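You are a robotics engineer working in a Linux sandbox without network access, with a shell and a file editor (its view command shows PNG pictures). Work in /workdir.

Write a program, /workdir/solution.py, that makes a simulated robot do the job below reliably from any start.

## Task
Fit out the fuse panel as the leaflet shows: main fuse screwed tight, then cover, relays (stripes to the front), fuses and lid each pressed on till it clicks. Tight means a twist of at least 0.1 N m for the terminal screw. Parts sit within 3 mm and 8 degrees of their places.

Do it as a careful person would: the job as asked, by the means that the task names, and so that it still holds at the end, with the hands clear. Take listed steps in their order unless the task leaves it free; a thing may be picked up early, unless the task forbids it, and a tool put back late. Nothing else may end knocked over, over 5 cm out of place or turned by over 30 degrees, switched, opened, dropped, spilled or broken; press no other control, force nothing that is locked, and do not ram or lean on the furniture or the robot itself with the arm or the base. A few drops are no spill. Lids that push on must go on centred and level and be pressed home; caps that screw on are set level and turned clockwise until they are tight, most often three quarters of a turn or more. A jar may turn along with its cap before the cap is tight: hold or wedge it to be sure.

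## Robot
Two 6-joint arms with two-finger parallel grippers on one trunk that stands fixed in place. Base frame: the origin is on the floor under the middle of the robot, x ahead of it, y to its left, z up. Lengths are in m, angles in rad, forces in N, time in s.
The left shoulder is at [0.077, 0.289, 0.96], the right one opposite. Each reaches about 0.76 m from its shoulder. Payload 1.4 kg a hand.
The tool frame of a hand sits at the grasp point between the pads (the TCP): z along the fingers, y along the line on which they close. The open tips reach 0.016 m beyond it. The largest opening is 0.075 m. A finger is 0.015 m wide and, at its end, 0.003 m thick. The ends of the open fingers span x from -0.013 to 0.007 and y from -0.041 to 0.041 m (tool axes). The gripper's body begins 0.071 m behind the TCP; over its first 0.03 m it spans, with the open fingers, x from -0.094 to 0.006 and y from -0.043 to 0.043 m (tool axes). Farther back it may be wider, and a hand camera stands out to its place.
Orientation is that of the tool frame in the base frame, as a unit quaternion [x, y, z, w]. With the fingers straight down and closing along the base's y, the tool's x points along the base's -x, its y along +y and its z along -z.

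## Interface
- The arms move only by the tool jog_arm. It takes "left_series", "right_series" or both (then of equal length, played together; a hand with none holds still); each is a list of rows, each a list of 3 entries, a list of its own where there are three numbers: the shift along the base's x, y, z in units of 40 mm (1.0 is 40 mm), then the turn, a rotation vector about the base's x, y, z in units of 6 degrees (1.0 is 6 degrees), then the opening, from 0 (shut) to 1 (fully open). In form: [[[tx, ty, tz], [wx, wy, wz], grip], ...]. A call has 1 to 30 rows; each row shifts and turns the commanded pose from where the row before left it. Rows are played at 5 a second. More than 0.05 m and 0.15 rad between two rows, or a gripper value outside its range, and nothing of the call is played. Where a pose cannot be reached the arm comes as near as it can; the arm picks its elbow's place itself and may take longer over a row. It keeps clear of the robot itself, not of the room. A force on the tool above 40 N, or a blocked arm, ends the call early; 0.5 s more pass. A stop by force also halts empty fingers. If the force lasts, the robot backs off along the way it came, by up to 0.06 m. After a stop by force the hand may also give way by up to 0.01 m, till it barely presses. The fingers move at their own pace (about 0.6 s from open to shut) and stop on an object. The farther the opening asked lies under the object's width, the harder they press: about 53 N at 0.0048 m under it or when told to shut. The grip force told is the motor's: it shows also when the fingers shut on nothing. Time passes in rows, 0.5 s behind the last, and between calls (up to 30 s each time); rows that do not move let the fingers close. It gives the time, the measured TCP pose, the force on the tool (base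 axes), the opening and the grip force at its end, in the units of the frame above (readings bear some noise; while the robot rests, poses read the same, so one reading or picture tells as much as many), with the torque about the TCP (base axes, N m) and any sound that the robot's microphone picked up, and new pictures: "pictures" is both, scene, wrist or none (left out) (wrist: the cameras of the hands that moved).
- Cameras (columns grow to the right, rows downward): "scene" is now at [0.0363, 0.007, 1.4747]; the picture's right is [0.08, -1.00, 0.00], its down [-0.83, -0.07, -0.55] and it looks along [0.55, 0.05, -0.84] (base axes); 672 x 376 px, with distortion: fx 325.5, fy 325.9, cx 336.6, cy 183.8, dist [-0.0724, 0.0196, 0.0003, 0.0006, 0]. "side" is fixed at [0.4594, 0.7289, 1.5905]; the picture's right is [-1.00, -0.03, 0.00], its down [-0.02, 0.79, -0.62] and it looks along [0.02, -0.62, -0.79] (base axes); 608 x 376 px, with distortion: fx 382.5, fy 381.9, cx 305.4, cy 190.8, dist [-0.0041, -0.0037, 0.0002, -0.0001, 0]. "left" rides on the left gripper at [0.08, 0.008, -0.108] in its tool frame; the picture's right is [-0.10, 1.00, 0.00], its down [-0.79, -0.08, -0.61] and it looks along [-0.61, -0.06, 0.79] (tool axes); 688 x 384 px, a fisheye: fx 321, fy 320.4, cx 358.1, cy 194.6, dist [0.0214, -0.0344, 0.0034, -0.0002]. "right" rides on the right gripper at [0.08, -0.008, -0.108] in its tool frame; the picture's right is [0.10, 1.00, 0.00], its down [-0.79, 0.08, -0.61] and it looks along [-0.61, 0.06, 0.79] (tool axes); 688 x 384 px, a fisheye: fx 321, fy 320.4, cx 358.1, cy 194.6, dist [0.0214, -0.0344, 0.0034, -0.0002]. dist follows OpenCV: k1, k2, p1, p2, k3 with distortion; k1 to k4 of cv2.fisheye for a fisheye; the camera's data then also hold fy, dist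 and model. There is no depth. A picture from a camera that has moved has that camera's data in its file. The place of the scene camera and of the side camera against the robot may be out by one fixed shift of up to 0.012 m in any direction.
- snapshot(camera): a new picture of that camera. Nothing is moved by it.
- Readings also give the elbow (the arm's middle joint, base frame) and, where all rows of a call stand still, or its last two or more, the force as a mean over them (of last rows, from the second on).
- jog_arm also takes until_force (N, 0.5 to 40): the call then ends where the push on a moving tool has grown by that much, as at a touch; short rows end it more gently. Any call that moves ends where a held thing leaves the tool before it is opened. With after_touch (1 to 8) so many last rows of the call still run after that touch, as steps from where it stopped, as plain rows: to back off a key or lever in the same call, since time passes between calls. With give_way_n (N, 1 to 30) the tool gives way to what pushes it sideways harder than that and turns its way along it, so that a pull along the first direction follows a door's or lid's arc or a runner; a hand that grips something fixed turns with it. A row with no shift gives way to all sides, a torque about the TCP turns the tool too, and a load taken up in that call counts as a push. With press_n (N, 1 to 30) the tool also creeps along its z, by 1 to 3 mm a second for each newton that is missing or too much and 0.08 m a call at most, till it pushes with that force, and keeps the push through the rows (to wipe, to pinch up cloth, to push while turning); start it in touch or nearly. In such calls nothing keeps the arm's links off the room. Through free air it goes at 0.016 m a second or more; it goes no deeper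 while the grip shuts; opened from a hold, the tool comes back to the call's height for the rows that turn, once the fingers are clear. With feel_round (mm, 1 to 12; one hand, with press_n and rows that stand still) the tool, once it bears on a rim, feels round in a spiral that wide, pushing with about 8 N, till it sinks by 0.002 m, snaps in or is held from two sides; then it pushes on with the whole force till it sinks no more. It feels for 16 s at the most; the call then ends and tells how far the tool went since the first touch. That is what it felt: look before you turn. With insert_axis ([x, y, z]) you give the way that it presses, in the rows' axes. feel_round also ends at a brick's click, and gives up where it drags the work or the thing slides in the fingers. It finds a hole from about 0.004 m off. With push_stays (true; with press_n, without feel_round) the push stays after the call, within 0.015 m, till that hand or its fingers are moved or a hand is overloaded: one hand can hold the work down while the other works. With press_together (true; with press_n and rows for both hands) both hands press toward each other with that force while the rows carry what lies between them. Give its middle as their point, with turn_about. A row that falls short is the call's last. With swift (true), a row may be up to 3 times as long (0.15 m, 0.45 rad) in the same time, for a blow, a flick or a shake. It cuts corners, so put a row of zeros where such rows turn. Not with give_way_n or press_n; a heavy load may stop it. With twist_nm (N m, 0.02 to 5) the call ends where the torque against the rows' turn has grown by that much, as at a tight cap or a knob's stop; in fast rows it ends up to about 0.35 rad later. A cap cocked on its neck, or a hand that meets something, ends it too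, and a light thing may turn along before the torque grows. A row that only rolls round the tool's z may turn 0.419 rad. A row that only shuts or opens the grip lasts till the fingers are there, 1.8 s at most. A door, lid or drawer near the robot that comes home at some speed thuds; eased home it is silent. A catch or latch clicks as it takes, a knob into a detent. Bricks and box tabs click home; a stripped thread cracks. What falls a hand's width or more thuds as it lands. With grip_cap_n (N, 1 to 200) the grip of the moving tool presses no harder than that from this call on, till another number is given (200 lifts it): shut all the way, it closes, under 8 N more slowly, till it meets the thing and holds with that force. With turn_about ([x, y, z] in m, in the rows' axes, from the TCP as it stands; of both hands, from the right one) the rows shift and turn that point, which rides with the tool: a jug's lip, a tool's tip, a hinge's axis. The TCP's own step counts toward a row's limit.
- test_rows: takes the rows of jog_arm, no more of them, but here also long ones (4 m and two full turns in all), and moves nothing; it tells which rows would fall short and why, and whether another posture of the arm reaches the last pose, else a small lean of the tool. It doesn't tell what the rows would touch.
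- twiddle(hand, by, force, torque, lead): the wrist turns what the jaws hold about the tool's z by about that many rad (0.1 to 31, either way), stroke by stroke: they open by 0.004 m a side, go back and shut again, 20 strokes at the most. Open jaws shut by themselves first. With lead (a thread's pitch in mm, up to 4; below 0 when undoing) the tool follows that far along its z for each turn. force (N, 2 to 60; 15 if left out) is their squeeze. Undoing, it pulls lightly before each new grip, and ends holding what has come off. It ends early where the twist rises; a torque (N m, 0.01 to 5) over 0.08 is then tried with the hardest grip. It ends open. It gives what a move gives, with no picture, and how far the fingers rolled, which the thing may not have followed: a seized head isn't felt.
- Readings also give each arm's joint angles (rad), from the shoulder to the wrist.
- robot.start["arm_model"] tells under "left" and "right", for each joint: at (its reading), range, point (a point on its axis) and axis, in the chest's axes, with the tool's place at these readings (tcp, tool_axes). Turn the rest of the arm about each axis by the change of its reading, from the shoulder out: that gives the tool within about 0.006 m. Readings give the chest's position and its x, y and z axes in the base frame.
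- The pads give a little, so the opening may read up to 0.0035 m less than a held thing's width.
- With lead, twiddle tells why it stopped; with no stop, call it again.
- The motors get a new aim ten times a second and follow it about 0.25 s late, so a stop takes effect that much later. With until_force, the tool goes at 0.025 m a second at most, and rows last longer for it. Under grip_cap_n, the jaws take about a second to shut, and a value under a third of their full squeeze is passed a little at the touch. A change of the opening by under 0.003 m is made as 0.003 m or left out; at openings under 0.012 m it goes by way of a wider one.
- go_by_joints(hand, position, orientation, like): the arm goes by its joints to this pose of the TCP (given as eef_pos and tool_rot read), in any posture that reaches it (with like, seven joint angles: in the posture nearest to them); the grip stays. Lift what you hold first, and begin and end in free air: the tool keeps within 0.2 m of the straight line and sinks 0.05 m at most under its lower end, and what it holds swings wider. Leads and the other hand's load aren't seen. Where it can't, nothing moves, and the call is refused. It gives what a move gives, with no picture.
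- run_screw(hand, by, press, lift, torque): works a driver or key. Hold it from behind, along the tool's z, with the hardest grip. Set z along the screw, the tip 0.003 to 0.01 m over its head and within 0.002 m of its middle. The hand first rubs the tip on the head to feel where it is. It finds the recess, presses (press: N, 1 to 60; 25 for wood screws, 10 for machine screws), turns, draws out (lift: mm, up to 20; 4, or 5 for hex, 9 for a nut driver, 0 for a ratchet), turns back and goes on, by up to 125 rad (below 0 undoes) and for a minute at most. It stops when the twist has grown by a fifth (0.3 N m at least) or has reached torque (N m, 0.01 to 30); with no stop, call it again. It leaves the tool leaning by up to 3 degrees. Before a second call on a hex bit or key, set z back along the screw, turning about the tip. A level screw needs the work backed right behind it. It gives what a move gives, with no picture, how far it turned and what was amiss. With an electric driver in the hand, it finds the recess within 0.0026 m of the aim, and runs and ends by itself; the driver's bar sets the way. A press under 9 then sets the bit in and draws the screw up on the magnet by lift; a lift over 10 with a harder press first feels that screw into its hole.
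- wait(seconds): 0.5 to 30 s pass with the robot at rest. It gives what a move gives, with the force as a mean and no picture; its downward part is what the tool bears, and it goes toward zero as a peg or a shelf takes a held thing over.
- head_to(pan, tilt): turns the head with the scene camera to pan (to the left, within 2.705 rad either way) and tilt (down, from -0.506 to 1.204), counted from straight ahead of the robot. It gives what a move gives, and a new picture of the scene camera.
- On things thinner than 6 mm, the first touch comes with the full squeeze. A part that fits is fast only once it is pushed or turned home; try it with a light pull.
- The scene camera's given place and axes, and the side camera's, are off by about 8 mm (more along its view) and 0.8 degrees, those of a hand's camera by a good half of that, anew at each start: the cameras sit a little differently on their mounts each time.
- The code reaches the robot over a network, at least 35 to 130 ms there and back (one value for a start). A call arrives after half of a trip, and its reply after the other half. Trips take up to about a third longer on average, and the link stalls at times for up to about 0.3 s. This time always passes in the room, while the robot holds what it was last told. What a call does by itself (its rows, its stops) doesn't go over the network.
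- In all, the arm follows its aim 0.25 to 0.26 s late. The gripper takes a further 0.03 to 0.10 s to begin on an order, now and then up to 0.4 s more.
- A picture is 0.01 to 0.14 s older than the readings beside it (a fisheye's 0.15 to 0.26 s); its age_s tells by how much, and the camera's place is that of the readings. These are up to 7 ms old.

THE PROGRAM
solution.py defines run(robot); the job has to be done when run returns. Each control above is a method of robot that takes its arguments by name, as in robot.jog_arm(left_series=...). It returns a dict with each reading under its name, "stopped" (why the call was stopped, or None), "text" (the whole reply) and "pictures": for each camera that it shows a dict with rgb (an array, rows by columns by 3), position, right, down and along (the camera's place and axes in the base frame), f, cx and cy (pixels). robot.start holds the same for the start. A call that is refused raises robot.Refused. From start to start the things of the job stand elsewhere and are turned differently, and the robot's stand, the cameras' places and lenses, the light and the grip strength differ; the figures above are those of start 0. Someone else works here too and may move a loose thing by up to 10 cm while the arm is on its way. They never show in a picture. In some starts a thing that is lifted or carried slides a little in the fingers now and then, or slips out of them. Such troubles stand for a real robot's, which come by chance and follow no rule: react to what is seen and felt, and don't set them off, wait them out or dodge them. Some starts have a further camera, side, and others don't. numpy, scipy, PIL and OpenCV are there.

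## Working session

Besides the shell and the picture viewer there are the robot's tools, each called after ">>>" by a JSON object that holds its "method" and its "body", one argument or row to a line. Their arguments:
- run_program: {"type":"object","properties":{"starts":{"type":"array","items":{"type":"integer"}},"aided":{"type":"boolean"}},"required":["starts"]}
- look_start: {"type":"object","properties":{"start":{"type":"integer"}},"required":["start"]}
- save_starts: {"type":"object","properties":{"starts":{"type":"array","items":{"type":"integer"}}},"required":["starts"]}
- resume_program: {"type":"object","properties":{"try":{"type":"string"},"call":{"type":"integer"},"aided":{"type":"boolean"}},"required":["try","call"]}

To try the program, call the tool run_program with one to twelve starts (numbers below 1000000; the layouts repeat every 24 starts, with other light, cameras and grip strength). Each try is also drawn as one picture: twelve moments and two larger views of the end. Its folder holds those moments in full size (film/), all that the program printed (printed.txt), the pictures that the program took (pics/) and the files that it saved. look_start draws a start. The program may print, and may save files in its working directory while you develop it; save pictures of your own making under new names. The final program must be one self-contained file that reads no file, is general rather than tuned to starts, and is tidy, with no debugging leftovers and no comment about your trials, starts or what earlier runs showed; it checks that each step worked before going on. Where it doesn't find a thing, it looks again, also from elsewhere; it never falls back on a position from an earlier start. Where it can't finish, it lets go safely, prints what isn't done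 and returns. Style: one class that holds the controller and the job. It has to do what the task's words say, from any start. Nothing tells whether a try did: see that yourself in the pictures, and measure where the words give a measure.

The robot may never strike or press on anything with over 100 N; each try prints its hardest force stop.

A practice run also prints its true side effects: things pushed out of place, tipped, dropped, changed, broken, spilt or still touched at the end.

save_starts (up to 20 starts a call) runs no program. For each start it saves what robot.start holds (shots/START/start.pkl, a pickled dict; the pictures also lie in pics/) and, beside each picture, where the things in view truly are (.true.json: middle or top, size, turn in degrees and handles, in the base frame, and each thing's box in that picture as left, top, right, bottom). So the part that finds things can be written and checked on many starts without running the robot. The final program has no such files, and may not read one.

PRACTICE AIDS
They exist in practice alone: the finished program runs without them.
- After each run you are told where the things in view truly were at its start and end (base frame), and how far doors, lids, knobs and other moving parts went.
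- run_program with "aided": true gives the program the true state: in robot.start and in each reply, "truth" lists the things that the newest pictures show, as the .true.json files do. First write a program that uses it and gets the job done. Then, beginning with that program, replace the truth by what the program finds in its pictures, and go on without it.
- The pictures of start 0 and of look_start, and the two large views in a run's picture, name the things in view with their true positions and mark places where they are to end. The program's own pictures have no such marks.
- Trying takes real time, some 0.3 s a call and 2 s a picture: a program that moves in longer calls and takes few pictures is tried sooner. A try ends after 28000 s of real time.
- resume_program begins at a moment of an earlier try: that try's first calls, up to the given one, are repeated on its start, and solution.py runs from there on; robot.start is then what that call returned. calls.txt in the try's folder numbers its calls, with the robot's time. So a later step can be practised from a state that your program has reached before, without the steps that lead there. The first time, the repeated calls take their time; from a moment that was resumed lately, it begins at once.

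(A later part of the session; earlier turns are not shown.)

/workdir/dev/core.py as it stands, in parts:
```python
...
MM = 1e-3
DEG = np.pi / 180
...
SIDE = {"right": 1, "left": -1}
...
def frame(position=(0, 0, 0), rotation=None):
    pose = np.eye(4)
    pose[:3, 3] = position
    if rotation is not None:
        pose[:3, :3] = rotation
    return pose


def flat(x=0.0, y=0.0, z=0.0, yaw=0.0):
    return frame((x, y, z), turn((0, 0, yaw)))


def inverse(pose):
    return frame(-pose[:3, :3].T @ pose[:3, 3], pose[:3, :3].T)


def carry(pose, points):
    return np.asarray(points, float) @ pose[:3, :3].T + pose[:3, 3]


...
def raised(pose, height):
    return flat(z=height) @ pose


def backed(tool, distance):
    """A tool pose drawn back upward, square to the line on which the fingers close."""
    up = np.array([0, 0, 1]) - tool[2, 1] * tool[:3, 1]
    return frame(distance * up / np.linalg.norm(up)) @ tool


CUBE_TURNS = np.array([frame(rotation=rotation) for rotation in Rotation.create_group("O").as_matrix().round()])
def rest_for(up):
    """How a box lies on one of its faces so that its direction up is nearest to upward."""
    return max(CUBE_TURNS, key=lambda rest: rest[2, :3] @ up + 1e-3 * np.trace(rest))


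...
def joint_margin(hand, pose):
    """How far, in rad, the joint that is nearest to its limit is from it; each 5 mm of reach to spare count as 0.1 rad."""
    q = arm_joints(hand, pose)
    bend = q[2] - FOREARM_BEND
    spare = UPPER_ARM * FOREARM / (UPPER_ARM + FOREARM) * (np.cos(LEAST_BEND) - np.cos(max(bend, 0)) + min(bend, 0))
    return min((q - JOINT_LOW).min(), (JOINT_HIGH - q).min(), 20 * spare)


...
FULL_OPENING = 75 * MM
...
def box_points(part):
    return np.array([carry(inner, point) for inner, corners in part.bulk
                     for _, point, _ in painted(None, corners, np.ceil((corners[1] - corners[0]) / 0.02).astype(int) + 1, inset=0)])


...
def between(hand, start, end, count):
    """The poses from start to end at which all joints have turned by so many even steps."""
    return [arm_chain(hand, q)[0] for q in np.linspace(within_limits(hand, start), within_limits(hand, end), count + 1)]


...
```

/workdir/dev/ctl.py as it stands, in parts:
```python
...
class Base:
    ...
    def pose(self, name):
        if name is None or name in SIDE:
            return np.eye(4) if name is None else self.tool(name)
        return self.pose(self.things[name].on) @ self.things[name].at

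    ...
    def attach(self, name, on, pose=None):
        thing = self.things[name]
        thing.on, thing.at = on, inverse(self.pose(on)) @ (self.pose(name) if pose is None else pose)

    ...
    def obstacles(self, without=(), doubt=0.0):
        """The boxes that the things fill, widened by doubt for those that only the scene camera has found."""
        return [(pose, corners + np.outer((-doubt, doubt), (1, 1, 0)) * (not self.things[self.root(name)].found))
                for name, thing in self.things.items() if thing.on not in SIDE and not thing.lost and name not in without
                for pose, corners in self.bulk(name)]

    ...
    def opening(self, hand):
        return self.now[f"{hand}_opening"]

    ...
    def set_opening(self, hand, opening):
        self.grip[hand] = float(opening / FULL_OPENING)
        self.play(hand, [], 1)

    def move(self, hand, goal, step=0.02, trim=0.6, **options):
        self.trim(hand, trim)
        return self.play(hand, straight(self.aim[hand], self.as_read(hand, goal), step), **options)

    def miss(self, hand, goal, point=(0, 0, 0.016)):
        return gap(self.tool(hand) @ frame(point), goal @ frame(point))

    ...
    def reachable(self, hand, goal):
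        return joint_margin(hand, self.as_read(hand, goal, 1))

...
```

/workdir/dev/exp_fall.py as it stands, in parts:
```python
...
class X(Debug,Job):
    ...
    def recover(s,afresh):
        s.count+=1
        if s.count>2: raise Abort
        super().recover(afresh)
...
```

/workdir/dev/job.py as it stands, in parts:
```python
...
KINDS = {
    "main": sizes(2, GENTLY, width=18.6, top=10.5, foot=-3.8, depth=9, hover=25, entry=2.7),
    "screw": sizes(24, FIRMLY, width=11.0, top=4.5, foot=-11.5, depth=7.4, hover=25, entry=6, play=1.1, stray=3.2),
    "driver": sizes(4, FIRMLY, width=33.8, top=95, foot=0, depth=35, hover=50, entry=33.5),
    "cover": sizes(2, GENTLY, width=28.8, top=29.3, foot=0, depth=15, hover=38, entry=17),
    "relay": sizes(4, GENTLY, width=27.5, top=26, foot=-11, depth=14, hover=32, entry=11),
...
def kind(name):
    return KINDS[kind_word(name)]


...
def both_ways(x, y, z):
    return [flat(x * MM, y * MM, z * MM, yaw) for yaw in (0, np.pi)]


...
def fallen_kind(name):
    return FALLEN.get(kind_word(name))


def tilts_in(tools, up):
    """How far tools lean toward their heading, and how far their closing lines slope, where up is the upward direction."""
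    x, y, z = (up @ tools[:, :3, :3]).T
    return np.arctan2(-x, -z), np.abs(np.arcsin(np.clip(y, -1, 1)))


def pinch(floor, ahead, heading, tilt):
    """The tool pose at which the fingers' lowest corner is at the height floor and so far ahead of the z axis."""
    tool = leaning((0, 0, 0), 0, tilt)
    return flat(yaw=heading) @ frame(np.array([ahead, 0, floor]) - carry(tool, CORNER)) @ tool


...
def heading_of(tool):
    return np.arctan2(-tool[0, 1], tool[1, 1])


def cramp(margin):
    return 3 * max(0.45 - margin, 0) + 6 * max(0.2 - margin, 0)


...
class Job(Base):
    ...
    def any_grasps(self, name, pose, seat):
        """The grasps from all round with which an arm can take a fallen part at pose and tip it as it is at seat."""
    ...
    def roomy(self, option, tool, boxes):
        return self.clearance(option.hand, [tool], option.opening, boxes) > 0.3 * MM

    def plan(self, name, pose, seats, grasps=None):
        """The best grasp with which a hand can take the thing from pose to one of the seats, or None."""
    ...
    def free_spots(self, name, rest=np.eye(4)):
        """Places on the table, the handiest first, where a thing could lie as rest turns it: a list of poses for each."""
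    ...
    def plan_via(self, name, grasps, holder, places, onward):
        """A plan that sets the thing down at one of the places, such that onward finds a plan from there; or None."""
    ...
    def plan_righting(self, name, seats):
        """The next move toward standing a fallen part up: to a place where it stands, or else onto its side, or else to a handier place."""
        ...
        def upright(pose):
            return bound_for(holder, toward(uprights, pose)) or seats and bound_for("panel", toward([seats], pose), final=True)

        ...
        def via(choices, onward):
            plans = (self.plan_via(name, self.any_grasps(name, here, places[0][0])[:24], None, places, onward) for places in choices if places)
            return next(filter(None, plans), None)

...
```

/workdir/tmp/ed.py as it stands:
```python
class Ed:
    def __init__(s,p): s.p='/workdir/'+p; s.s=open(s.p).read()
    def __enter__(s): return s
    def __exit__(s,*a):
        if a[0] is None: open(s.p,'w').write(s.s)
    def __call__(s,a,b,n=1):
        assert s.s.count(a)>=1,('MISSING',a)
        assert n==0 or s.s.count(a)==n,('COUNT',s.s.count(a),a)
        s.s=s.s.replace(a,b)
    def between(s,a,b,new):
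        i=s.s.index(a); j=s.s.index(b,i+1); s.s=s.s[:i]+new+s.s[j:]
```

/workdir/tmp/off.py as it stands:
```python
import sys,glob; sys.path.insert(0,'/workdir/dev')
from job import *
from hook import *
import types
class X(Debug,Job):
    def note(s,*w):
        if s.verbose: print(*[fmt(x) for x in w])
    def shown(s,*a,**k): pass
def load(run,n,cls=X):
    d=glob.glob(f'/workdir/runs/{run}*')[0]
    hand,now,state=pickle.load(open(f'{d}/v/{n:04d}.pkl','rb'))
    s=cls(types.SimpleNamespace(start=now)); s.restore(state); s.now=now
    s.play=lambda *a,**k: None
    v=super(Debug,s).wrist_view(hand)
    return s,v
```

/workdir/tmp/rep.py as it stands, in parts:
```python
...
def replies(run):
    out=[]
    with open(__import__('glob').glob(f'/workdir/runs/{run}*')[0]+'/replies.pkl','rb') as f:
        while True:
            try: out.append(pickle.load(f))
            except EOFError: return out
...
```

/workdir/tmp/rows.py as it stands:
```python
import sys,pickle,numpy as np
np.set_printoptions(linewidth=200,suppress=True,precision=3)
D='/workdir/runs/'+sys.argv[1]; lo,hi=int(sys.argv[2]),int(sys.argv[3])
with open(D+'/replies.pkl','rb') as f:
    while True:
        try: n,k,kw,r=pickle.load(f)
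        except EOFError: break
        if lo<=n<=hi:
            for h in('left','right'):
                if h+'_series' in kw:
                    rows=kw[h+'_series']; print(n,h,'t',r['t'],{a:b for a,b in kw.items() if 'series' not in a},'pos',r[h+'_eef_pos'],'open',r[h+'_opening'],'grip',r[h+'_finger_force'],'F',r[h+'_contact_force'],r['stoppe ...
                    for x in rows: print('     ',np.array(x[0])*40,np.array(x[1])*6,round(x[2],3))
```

```bash
cd /workdir; cp -r dev tmp/dev_bak_0130; cat > tmp/e1.py <<'EOF'
import sys; sys.path.insert(0,'/workdir/tmp')
from ed import Ed
with Ed('dev/models.py') as e:
    e('''@ flat(z=past - 16 * MM), abs(side[:3, 1] @ size), past)
              for side in CUBE_TURNS if abs(side[:3, 1]).argmax() in closing
              for pitch in np.arange(-45, 45, 2.5) for past in np.array([11, 7, 3, -1.5]) * MM if past < size.min() / 2]''',
      '''@ flat(x, 0, past - 16 * MM), abs(side[:3, 1] @ size), past)
              for side in CUBE_TURNS if abs(side[:3, 1]).argmax() in closing for pitch in np.arange(-45, 45, 2.5)
              for x, past in np.array([(0, 11), (0, 7), (0, 3), (-3, 0), (0, -1.5)]) * MM if past < size.min() / 2]''')
with Ed('dev/job.py') as e:
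    e.between('    def any_grasps(self, name, pose, seat):','    def roomy(self, option, tool, boxes):','''    def usable(self, name, pose, choices):
        """Of choices (grasp, tilt, least and most width, cost) to take a fallen part, those that an arm reaches and has room for."""
        boxes, options = self.obstacles([name]), []
        for hand, (grasp, tilt, least, most, cost) in itertools.product(SIDE, choices):
            if most < 64 * MM and joint_margin(hand, pose @ grasp) > -0.3:
                margin = min(self.reachable(hand, backed(pose @ grasp, lift)) for lift in (0, 0.05))
                option = SimpleNamespace(hand=hand, grasp=grasp, hold=grasp, tilt=tilt, skew=most > least, margin=margin,
                                         widths=(least - 5 * MM, most + 3.5 * MM), opening=most + 11 * MM,
                                         cost=1 + cost + cramp(margin) + abs(tilt - 15 * DEG) / 2)
                if margin > 0.04 and self.roomy(option, pose @ grasp, boxes):
                    options.append(option)
        return sorted(options, key=lambda option: option.cost)

    def square_grasps(self, name, pose, seat):
        """The grasps from all round, by its faces, with which an arm can take a fallen part at pose and tip it as it is at seat."""
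        grasps, widths, pasts = fallen_kind(name).grasps
        (tilts, slopes), (tipped, askew) = (tilts_in(grasps, end[2, :3]) for end in (pose, seat))
        fit = (np.abs(np.array([tilts, tipped]) - 11 * DEG).max(0) < 52 * DEG) & (slopes < 30 * DEG) & (askew < 4 * DEG)
        return self.usable(name, pose, zip(*(column[fit] for column in (grasps, tilts, widths, widths, slopes - 60 * pasts))))

    def rough_grasps(self, name, pose):
        """The grasps from above, from whatever side, that will do to lay a fallen part down elsewhere."""
        middle, choices = carry(pose, fallen_kind(name).middle), []
        points = carry(pose, box_points(self.things[name].model)) - middle
        depth = min(np.ptp(points[:, 2]) - 1.5 * MM, 18 * MM)
        for heading, tilt in itertools.product(np.arange(0, 360, 15) * DEG, np.array([0, 15, 30, 45]) * DEG):
            tool = frame(middle) @ pinch(points[:, 2].max() - depth, depth / 2 * np.tan(tilt) - 6 * MM / np.cos(tilt), heading, tilt)
            across = 2 * np.abs(points @ tool[:3, 1]).max()
            choices.append((inverse(pose) @ tool, tilt, kind(name).width, across, 20 * across))
        return self.usable(name, pose, choices)

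''')
    e('''            return places and self.plan(name, pose, sum(places, []), self.any_grasps(name, pose, places[0][0]))''',
      '''            return places and self.plan(name, pose, sum(places, []), self.square_grasps(name, pose, places[0][0]))''')
    e.between('        def via(choices, onward):','    # ------------------------------------------------------------ taking, setting down','''        tippings = (self.plan_via(name, self.square_grasps(name, here, places[0][0])[:24], None, places, upright) for places in sides if places)
        return (upright(here) or next(filter(None, tippings), None)
                or self.plan_via(name, self.rough_grasps(name, here)[:12], None, self.free_spots(name, rest_for(here[2, :3]))[:10], aside))

''')
    e('''        self.set_opening(hand, min(self.opening(hand) + (6.5 if size is KINDS["screw"] else 10) * MM, FULL_OPENING))
''','''        self.set_opening(hand, min(self.opening(hand) + (6.5 if size is KINDS["screw"] else 10) * MM, FULL_OPENING))
        if self.opening(hand) < self.grip[hand] * FULL_OPENING - 1.5 * MM:
            # Fingers that press outward on something would stick there.
            self.set_opening(hand, self.opening(hand) - 0.7 * MM)
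''')
EOF
python tmp/e1.py; sed -n '/def plan_righting/,/taking, setting/p' dev/job.py; grep -n "FINGER_PROFILE =" -A2 dev/core.py
cat > tmp/scan_open.py <<'EOF'
import pickle,glob,sys
for D in sorted(glob.glob('/workdir/runs/0[56]*')):
    try: f=open(D+'/replies.pkl','rb')
    except: continue
    prev={}
    while True:
        try: n,k,kw,r=pickle.load(f)
        except Exception: break
        for h in('left','right'):
            rows=kw.get(h+'_series')
            if rows:
                g=rows[-1][2]*0.075
                if len(rows)==1 and prev.get(h)==0 and g>0 and r[h+'_opening']<g-0.0008: print(D[-14:],n,h,round(g*1e3,1),r[h+'_opening']*1e3)
                prev[h]=g
EOF
python tmp/scan_open.py
```

```text
    def plan_righting(self, name, seats):
        """The next move toward standing a fallen part up: to a place where it stands, or else onto its side, or else to a handier place."""
        (holder, uprights), here = self.stopovers(name), self.pose(name)
        sides = [self.free_spots(name, rest)[:10] for rest in fallen_kind(name).sides]

        def toward(places, pose):
            return places and self.plan(name, pose, sum(places, []), self.square_grasps(name, pose, places[0][0]))

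        def upright(pose):
            return bound_for(holder, toward(uprights, pose)) or seats and bound_for("panel", toward([seats], pose), final=True)

        def aside(pose):
            return bound_for(None, next(filter(None, (toward(places, pose) for places in sides)), None))

        tippings = (self.plan_via(name, self.square_grasps(name, here, places[0][0])[:24], None, places, upright) for places in sides if places)
        return (upright(here) or next(filter(None, tippings), None)
                or self.plan_via(name, self.rough_grasps(name, here)[:12], None, self.free_spots(name, rest_for(here[2, :3]))[:10], aside))

    # ------------------------------------------------------------ taking, setting down and pressing
503:FINGER_PROFILE = [(16, -6, 2.7), (-11, -33, 7.4), (-45, -67, 21.5), (-60, -82, 25.0)]  # z, far x, thickness
504-
505-
ns/051_start28 55 right 15.8 12.4
ns/054_start62 34 right 15.8 11.9
ns/057_start49 75 right 15.9 12.1
ns/067_start39 33 right 16.1 13.0
ns/067_start39 46 right 16.1 12.0
ns/067_start57 34 right 16.1 11.6
ns/067_start57 45 right 16.1 13.2
ns/067_start72 32 right 16.1 11.2
ns/068_start28 42 right 15.8 12.4
ns/068_start32 44 right 15.8 12.7
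```

```bash
cd /workdir; cat > tmp/e1.py <<'EOF'
import sys; sys.path.insert(0,'/workdir/tmp')
from ed import Ed
with Ed('dev/job.py') as e:
    e('''        self.set_opening(hand, min(self.opening(hand) + (6.5 if size is KINDS["screw"] else 10) * MM, FULL_OPENING))
        if self.opening(hand) < self.grip[hand] * FULL_OPENING - 1.5 * MM:
            # Fingers that press outward on something would stick there.
            self.set_opening(hand, self.opening(hand) - 0.7 * MM)
''','''        # Opened wide round a screw, the fingers would wedge between the post's rim and the main fuse.
        self.set_opening(hand, min(self.opening(hand) + (4.3 if size is KINDS["screw"] else 10) * MM, FULL_OPENING))
''')
EOF
python tmp/e1.py
for c in "051_start28 55" "054_start62 34" "057_start49 75" "067_start39 33" "067_start39 46" "067_start57 34" "067_start57 45" "067_start72 32" "068_start28 42"; do set -- $c; python tmp/rows.py $1 $(($2-1)) $(($2+1)) | grep -v "^  " | cut -d' ' -f1,2,5- | sed 's/{.*}//' | cut -c1-120; echo; done
cd tmp; cat > fp4.py <<'EOF'
from off import *
def desc(s,name,p):
    T=s.pose(name)@p.grasp; U=p.seat@p.hold
    return f"{p.hand} pick tilt {p.tilt/DEG:.0f} head {heading_of(T)/DEG:.0f} m{p.margin:.2f} w{p.widths[1]/MM-3.5:.0f} rough={p.skew} -> {p.holder} final={p.final} at {p.seat[:3,3]*1e3} up {p.seat[2,:3]} tilt {tilts_in(U[None],np.array([0,0,1.]))[0][0]/DEG:.0f} head {heading_of(U)/DEG:.0f} cost {p.cost:.2f}"
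def chain(s,name,seats,say=print):
    for k in range(4):
        t0=time.time(); p=s.plan_righting(name,seats)
        if not p: say('   NONE',f'{time.time()-t0:.0f}s'); return 0
        say('  ',desc(s,name,p),f'{time.time()-t0:.0f}s')
        s.attach(name,p.holder,p.seat)
        if p.seat[2,2]>0.99: return k+1
    return 0
if __name__=='__main__':
  for a in sys.argv[1:]:
    run,name,n,X0,Y0=a.split(':')
    s,v=load(run,int(n)); s.verbose=False; t=s.things[name]
    print(a,t.on,t.fallen,t.lost,s.pose(name)[:3,3]*1e3,s.pose(name)[2,:3],flush=True)
    chain(s,name,[s.pose('panel')@x for x in both_ways(float(X0),float(Y0),0)] if 'fuse' in name else [])
EOF
(timeout 500 python fp4.py "068_start32:fuse 00:67:24:19" "068_start32:fuse 00:80:24:19" > o1.txt 2>&1 &  timeout 500 python fp4.py "068_start28:fuse 01:128:24:112" "068_start28:relay 00:78:0:0" > o2.txt 2>&1; wait); cat o1.txt o2.txt
```

```text
54 right  pos [0.534, -0.0494, 0.8034] open 0.0093 grip 58.1 F [-1.6, -2.2, 1.4] None
55 right  pos [0.5342, -0.0503, 0.8037] open 0.0124 grip 0.1 F [-0.6, 0.7, 0.6] None
56 right  pos [0.5347, -0.0484, 0.8155] open 0.0155 grip 0.1 F [0.4, 0.4, 0.1] None

33 right  pos [0.5874, -0.0375, 0.8138] open 0.0093 grip 56.0 F [-2.6, -2.6, -3.0] None
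34 right  pos [0.5883, -0.0385, 0.8144] open 0.0119 grip 0.0 F [-0.9, -0.7, 0.3] None
35 right  pos [0.5887, -0.0353, 0.8181] open 0.0119 grip 0.0 F [-1.2, -2.8, -13.9] None

74 right  pos [0.578, -0.0965, 0.8116] open 0.0094 grip 49.7 F [-4.6, 0.1, 4.3] None
75 right  pos [0.5777, -0.0969, 0.8119] open 0.0121 grip 0.0 F [-4.5, 0.4, 4.0] None
76 right  pos [0.578, -0.0974, 0.824] open 0.0155 grip 0.2 F [1.2, 1.5, 1.0] None

32 right  pos [0.5874, -0.0511, 0.8052] open 0.0096 grip 52.0 F [1.8, 1.2, 3.3] None
33 right  pos [0.5876, -0.0521, 0.8052] open 0.013 grip 0.1 F [0.2, 1.5, 5.3] None
34 right  pos [0.5867, -0.0525, 0.8171] open 0.0166 grip 0.0 F [0.2, -0.1, -0.2] None

45 right  pos [0.5372, -0.0504, 0.8045] open 0.0096 grip 52.2 F [1.5, 1.6, 4.6] None
46 right  pos [0.5366, -0.0509, 0.8041] open 0.012 grip 0.0 F [-0.9, -0.3, 2.6] None
47 right  pos [0.5371, -0.0499, 0.8154] open 0.0166 grip 0.1 F [0.7, 0.1, -0.8] None

33 right  pos [0.5877, -0.0024, 0.8036] open 0.0096 grip 51.9 F [-1.0, -0.1, 2.7] None
34 right  pos [0.5878, -0.0028, 0.8036] open 0.0116 grip 0.2 F [-1.4, -1.4, 1.7] None
35 right  pos [0.5867, -0.0032, 0.8142] open 0.0165 grip 0.0 F [0.3, 0.2, 0.4] None

44 right  pos [0.5387, -0.0018, 0.8051] open 0.0096 grip 52.5 F [-2.1, -1.3, 2.4] None
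45 right  pos [0.5383, -0.0023, 0.8052] open 0.0132 grip 0.0 F [0.2, 1.0, 4.4] None
46 right  pos [0.5385, 0.0003, 0.8181] open 0.0165 grip 0.1 F [-0.7, -1.3, 0.2] None

31 right  pos [0.5848, -0.0429, 0.8108] open 0.0096 grip 53.2 F [-2.5, -1.8, 0.7] None
32 right  pos [0.5849, -0.0441, 0.811] open 0.0112 grip 0.1 F [2.3, 1.8, 3.8] None
33 right  pos [0.5851, -0.0427, 0.8145] open 0.0112 grip 0.0 F [0.4, -0.2, -14.1] None

41 right  pos [0.5863, -0.052, 0.8036] open 0.0093 grip 58.2 F [0.6, 0.3, 3.7] None
42 right  pos [0.5862, -0.0521, 0.8039] open 0.0124 grip 0.0 F [-0.6, 1.2, 2.9] None
43 right  pos [0.5852, -0.0501, 0.816] open 0.0155 grip 0.0 F [-0.5, -1.0, 0.2] None

068_start32:fuse 00:67:24:19 None True False [481.41  73.06 774.35] [0.00 1.00 0.00]
   right pick tilt 42 head 96 m0.51 w28 rough=False -> None final=False at [359.04 -95.73 744.35] up [0.00 1.00 0.00] tilt 42 head -23 cost 1.24 33s
   left pick tilt 52 head -23 m0.86 w28 rough=False -> fuse rack final=False at [376.86 327.41 766.00] up [0.00 0.00 1.00] tilt -38 head 95 cost 1.34 1s
068_start32:fuse 00:80:24:19 None True False [354.08 -88.25 744.35] [ 0.00 -1.00  0.00]
   right pick tilt 15 head 67 m0.85 w28 rough=False -> None final=False at [359.02 107.79 744.35] up [ 0.00 -1.00  0.00] tilt 15 head 24 cost 1.00 24s
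   left pick tilt 52 head 24 m0.61 w28 rough=False -> fuse rack final=False at [376.86 327.41 766.00] up [0.00 0.00 1.00] tilt -38 head 95 cost 1.34 1s
068_start28:fuse 01:128:24:112 None True False [518.33 369.76 744.35] [ 0.00 -1.00  0.00]
   left pick tilt 10 head -82 m0.39 w28 rough=False -> None final=False at [521.90 387.69 744.35] up [ 0.00 -1.00  0.00] tilt 10 head -49 cost 1.23 21s
   left pick tilt 52 head -49 m0.54 w28 rough=False -> fuse rack final=False at [468.85 267.88 766.00] up [0.00 0.00 1.00] tilt -38 head 90 cost 1.52 1s
068_start28:relay 00:78:0:0 None True False [ 577.02 -188.55  753.75] [ 0.00 -1.00  0.00]
   right pick tilt 30 head 60 m0.65 w43 rough=True -> None final=False at [ 552.64 -285.51  753.75] up [ 0.00 -1.00  0.00] tilt 30 head -67 cost 1.99 16s
   right pick tilt 15 head -29 m0.50 w28 rough=False -> None final=False at [ 519.46 -321.76  753.75] up [ 0.00 -1.00  0.00] tilt 15 head -94 cost 0.47 32s
   right pick tilt -38 head -94 m0.21 w28 rough=False -> None final=False at [ 559.00 -329.00  751.00] up [0.00 0.00 1.00] tilt 52 head 27 cost 1.53 3s
```

```bash
cd /workdir; cat > tmp/e1.py <<'EOF'
import sys; sys.path.insert(0,'/workdir/tmp')
from ed import Ed
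with Ed('dev/job.py') as e:
    e('''        self.move(hand, raised(self.tool(hand), rise), 0.01, trim=1, look=look)

    def set_down''','''        clear = raised(self.tool(hand), rise)
        for _ in range(2):
            self.move(hand, clear, 0.01, trim=1, look=look)
            if self.miss(hand, clear)[2] < 8 * MM:
                break

    def set_down''')
with Ed('dev/exp_fall.py') as e:
    e("LISTS={28:(1,2,8,-9,-12),51:(7,12,13,-10,-14),32:(1,2,3,-15,-11),73:(0,12,-16,-8,20)}",
      "LISTS={28:(-9,-12,-13),51:(-17,-8,-14),32:(-15,-11,-19),73:(-18,-7,-10)}")
    e("s.rng=np.random.default_rng(start)","s.rng=np.random.default_rng(start+100)")
    e("if s.now['t']>300: break","if time.time()-s.t0>950: break")
    e("    def recover(s,afresh):\n","    def plan_righting(s,*a):\n        if time.time()-s.t0>1450: raise Abort\n        return super().plan_righting(*a)\n    def recover(s,afresh):\n")
EOF
python tmp/e1.py; for s in 51 73; do grep -E "pick|TROUBLE|DROP|RESULT|=====" runs/068_start$s/dbg.txt | cut -c1-140; done; cp dev/exp_fall.py solution.py
```

```text
[7] ===== the cover 15.10 cpu 5.08 real 47.96
[12] pick cover right tilt 50.00 heading -59.17 margin 0.53
[23] pick cover right tilt 30.00 heading 22.14 margin 0.47
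[37] RESULT the cover True
[37] ===== a green fuse 91.80 cpu 22.65 real 290.75
[43] pick fuse 01 left tilt 15.00 heading -13.14 margin 0.88
[57] RESULT a green fuse True
[57] ===== a yellow fuse 137.60 cpu 29.52 real 419.73
[57] pick fuse 03 left tilt 20.00 heading -13.09 margin 0.91
[71] RESULT a yellow fuse True
[71] ===== a white relay 160.30 cpu 32.34 real 487.25
[73] pick relay 00 right tilt 20.00 heading 11.99 margin 0.96
[78] DROP relay 00 row 3 of 11 [428.41 -89.27 780.87]
[79] TROUBLE a white relay let go for practice 
[88] pick relay 00 left tilt 52.50 heading -31.35 margin 0.74
[101] pick relay 00 right tilt 50.00 heading 53.77 margin 0.98
[115] pick relay 00 right tilt 20.00 heading -48.71 margin 0.45
[129] RESULT a white relay True
[129] ===== a red fuse 424.70 cpu 249.11 real 1304.12
[7] ===== driver 15.60 cpu 5.55 real 47.10
[12] pick driver right tilt 55.00 heading 16.21 margin 0.88
[26] RESULT driver True
[26] ===== a green fuse 80.80 cpu 25.80 real 251.65
[32] pick fuse 01 left tilt 35.00 heading -20.94 margin 1.07
[46] RESULT a green fuse True
[46] ===== a blue fuse 127.90 cpu 33.56 real 388.07
[46] pick fuse 11 left tilt 25.00 heading -20.77 margin 1.06
[51] DROP fuse 11 row 10 of 15 [609.40 155.76 797.07]
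[52] TROUBLE a blue fuse let go for practice 
[61] pick fuse 11 left tilt 15.00 heading 38.12 margin 0.82
[73] pick fuse 11 left tilt -30.00 heading -104.01 margin 0.29
[92] pick fuse 11 left tilt 25.00 heading -20.91 margin 1.06
[106] RESULT a blue fuse True
[106] ===== a blue relay 317.70 cpu 104.14 real 960.91
```

>>> {"method": "run_program", "body": {
  "starts": [28,51,32,73],
  "aided": true
}}

```text
start 28: the program ran to its end; ended at 500 s after 151 calls; force stops 0; side effects: none; picture: runs/069_start28/film.png
truly, at the start (base frame, m): main fuse middle [0.676, -0.053, 0.763], turned -95.0 degrees; green fuse middle [0.475, 0.275, 0.771], turned -90.0 degrees; yellow fuse middle [0.426, 0.311, 0.771], turned -90.0 degrees; red fuse middle [0.427, 0.203, 0.771], turned -90.0 degrees; orange fuse middle [0.475, 0.239, 0.771], turned -90.0 degrees; blue fuse middle [0.427, 0.275, 0.771], turned -90.0 degrees; orange fuse middle [0.474, 0.311, 0.771], turned -90.0 degrees; yellow fuse middle [0.475, 0.203, 0.771], turned -90.0 degrees; green fuse middle [0.427, 0.239, 0.771], turned -90.0 degrees; blue relay middle [0.509, -0.198, 0.773], turned -179.0 degrees; white relay middle [0.455, -0.138, 0.773], turned -89.0 degrees; white relay middle [0.507, -0.138, 0.773], turned -89.0 degrees; brown relay middle [0.457, -0.198, 0.773], turned 1.0 degrees; terminal screw middle [0.649, -0.109, 0.76], turned -95.0 degrees; terminal screw middle [0.693, -0.113, 0.76], turned -95.0 degrees; terminal cover middle [0.656, -0.198, 0.755], turned -112.0 degrees
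truly, at the end (base frame, m): main fuse middle [0.676, -0.053, 0.763], turned -95.0 degrees; green fuse middle [0.589, 0.172, 0.775], turned -90.0 degrees; yellow fuse middle [0.426, 0.311, 0.771], turned -90.0 degrees; red fuse middle [0.427, 0.203, 0.771], turned -90.0 degrees; orange fuse middle [0.475, 0.239, 0.771], turned -90.0 degrees; blue fuse middle [0.427, 0.275, 0.771], turned -90.0 degrees; orange fuse middle [0.474, 0.312, 0.771], turned -90.0 degrees; yellow fuse middle [0.475, 0.203, 0.771], turned -90.0 degrees; green fuse middle [0.427, 0.239, 0.771], turned -90.0 degrees; blue relay middle [0.509, -0.198, 0.773], turned -179.0 degrees; white relay middle [0.455, -0.139, 0.773], turned -89.0 degrees; white relay middle [0.589, -0.01, 0.778], turned -90.0 degrees; brown relay middle [0.457, -0.198, 0.773], turned 1.0 degrees; terminal screw middle [0.649, -0.109, 0.76], turned -95.0 degrees; terminal screw middle [0.693, -0.113, 0.76], turned -95.0 degrees; terminal cover middle [0.656, -0.198, 0.755], turned -112.0 degrees
a white relay: let go for practice
a green fuse: let go for practice
a green fuse: the fuse 01 sticks in the fuse rack

start 51: the program ran to its end; ended at 383 s after 102 calls; force stops 0; side effects: none; picture: runs/069_start51/film.png
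truly, at the start (base frame, m): main fuse middle [0.572, -0.172, 0.761], turned -133.0 degrees; green fuse middle [0.446, 0.337, 0.771], turned -103.0 degrees; yellow fuse middle [0.407, 0.383, 0.771], turned -103.0 degrees; red fuse middle [0.383, 0.278, 0.771], turned -103.0 degrees; orange fuse middle [0.438, 0.302, 0.771], turned -103.0 degrees; blue fuse middle [0.399, 0.348, 0.771], turned -103.0 degrees; orange fuse middle [0.454, 0.373, 0.771], turned -103.0 degrees; yellow fuse middle [0.43, 0.267, 0.771], turned -103.0 degrees; green fuse middle [0.391, 0.313, 0.771], turned -103.0 degrees; blue relay middle [0.42, -0.234, 0.773], turned -168.0 degrees; white relay middle [0.356, -0.186, 0.773], turned -78.0 degrees; white relay middle [0.407, -0.175, 0.773], turned -78.0 degrees; brown relay middle [0.369, -0.245, 0.773], turned 12.0 degrees; terminal screw middle [0.512, -0.226, 0.76], turned -122.0 degrees; terminal cover middle [0.64, -0.38, 0.755], turned -180.0 degrees; fuse panel lid middle [0.587, 0.348, 0.772], turned -96.0 degrees
truly, at the end (base frame, m): main fuse middle [0.572, -0.172, 0.761], turned -133.0 degrees; green fuse middle [0.446, 0.337, 0.771], turned -103.0 degrees; yellow fuse middle [0.407, 0.383, 0.771], turned -103.0 degrees; red fuse middle [0.383, 0.278, 0.771], turned -103.0 degrees; orange fuse middle [0.438, 0.302, 0.771], turned -103.0 degrees; blue fuse middle [0.399, 0.348, 0.771], turned -103.0 degrees; orange fuse middle [0.393, 0.157, 0.744], turned 104.0 degrees; yellow fuse middle [0.43, 0.267, 0.771], turned -103.0 degrees; green fuse middle [0.391, 0.313, 0.771], turned -103.0 degrees; blue relay middle [0.539, -0.014, 0.778], turned -90.0 degrees; white relay middle [0.356, -0.186, 0.773], turned -78.0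 degrees; white relay middle [0.407, -0.175, 0.773], turned -78.0 degrees; brown relay middle [0.369, -0.245, 0.773], turned 12.0 degrees; terminal screw middle [0.512, -0.226, 0.76], turned -122.0 degrees; terminal screw middle [0.549, -0.249, 0.76], turned -122.0 degrees; terminal cover middle [0.64, -0.38, 0.755], turned -180.0 degrees
a orange fuse: let go for practice
a orange fuse: the fuse 00 is lost
a orange fuse: the fuse 00 is lost
a blue relay: let go for practice

start 32: the program ran to its end; ended at 394 s after 110 calls; force stops 0; side effects: none; picture: runs/069_start32/film.png
truly, at the start (base frame, m): main fuse middle [0.532, -0.176, 0.763], turned -105.0 degrees; green fuse middle [0.378, 0.296, 0.771], turned -87.0 degrees; yellow fuse middle [0.328, 0.329, 0.771], turned -87.0 degrees; red fuse middle [0.334, 0.221, 0.771], turned -87.0 degrees; orange fuse middle [0.38, 0.26, 0.771], turned -87.0 degrees; blue fuse middle [0.33, 0.293, 0.771], turned -87.0 degrees; orange fuse middle [0.376, 0.332, 0.771], turned -87.0 degrees; yellow fuse middle [0.382, 0.224, 0.771], turned -87.0 degrees; green fuse middle [0.332, 0.257, 0.771], turned -87.0 degrees; blue relay middle [0.385, -0.249, 0.773], turned -168.0 degrees; white relay middle [0.321, -0.201, 0.773], turned -78.0 degrees; white relay middle [0.372, -0.19, 0.773], turned -78.0 degrees; brown relay middle [0.334, -0.26, 0.773], turned 12.0 degrees; terminal screw middle [0.495, -0.226, 0.76], turned -105.0 degrees; terminal cover middle [0.431, -0.353, 0.755], turned -115.0 degrees; fuse panel lid middle [0.545, 0.321, 0.772], turned -80.0 degrees
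truly, at the end (base frame, m): main fuse middle [0.532, -0.176, 0.763], turned -105.0 degrees; green fuse middle [0.378, 0.296, 0.771], turned -87.0 degrees; yellow fuse middle [0.328, 0.329, 0.771], turned -87.0 degrees; red fuse middle [0.334, 0.221, 0.771], turned -87.0 degrees; orange fuse middle [0.38, 0.26, 0.771], turned -87.0 degrees; blue fuse middle [0.33, 0.293, 0.771], turned -87.0 degrees; orange fuse middle [0.489, 0.029, 0.775], turned -90.0 degrees; yellow fuse middle [0.382, 0.224, 0.771], turned -87.0 degrees; green fuse middle [0.332, 0.257, 0.771], turned -87.0 degrees; blue relay middle [0.385, -0.249, 0.773], turned -168.0 degrees; white relay middle [0.321, -0.201, 0.773], turned -80.0 degrees; white relay middle [0.372, -0.19, 0.773], turned -78.0 degrees; brown relay middle [0.327, -0.228, 0.784], turned 12.0 degrees; terminal screw middle [0.495, -0.226, 0.76], turned -105.0 degrees; terminal screw middle [0.538, -0.238, 0.76], turned -105.0 degrees; terminal cover middle [0.431, -0.353, 0.755], turned -115.0 degrees
a orange fuse: let go for practice
a brown relay: let go for practice
a brown relay: the fingers did not shut on the relay 11
a brown relay: the relay 11 is lost

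start 73: the program ran to its end; ended at 568 s after 155 calls; force stops 0; side effects: none; picture: runs/069_start73/film.png
truly, at the start (base frame, m): main fuse middle [0.762, -0.164, 0.763], turned -107.0 degrees; green fuse middle [0.527, 0.325, 0.771], turned -108.0 degrees; yellow fuse middle [0.493, 0.375, 0.771], turned -108.0 degrees; red fuse middle [0.459, 0.272, 0.771], turned -108.0 degrees; orange fuse middle [0.516, 0.291, 0.771], turned -108.0 degrees; blue fuse middle [0.482, 0.341, 0.771], turned -108.0 degrees; orange fuse middle [0.539, 0.359, 0.771], turned -108.0 degrees; yellow fuse middle [0.504, 0.257, 0.771], turned -108.0 degrees; green fuse middle [0.47, 0.306, 0.771], turned -108.0 degrees; blue relay middle [0.536, -0.233, 0.773], turned -144.0 degrees; white relay middle [0.459, -0.215, 0.773], turned -54.0 degrees; white relay middle [0.501, -0.184, 0.773], turned -54.0 degrees; brown relay middle [0.494, -0.264, 0.773], turned 36.0 degrees; terminal screw middle [0.724, -0.213, 0.76], turned -107.0 degrees; terminal screw middle [0.766, -0.226, 0.76], turned -107.0 degrees; terminal cover middle [0.678, -0.324, 0.755], turned -112.0 degrees
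truly, at the end (base frame, m): main fuse middle [0.762, -0.164, 0.763], turned -107.0 degrees; green fuse middle [0.527, 0.325, 0.771], turned -109.0 degrees; yellow fuse middle [0.493, 0.375, 0.771], turned -109.0 degrees; red fuse middle [0.459, 0.272, 0.771], turned -109.0 degrees; orange fuse middle [0.515, 0.291, 0.771], turned -109.0 degrees; blue fuse middle [0.481, 0.34, 0.771], turned -109.0 degrees; orange fuse middle [0.538, 0.359, 0.771], turned -109.0 degrees; yellow fuse middle [0.591, 0.06, 0.775], turned -90.0 degrees; green fuse middle [0.47, 0.306, 0.771], turned -109.0 degrees; blue relay middle [0.536, -0.233, 0.773], turned -144.0 degrees; white relay middle [0.459, -0.215, 0.773], turned -54.0 degrees; white relay middle [0.514, 0.037, 0.754], turned 55.0 degrees; brown relay middle [0.494, -0.263, 0.773], turned 36.0 degrees; terminal screw middle [0.724, -0.213, 0.76], turned -107.0 degrees; terminal screw middle [0.766, -0.226, 0.76], turned -107.0 degrees; terminal cover middle [0.615, -0.103, 0.785], turned -90.0 degrees
a yellow fuse: let go for practice
the cover: let go for practice
a white relay: let go for practice
a white relay: the relay 00 does not show where it should
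a white relay: the relay 00 is not where it was seen
```

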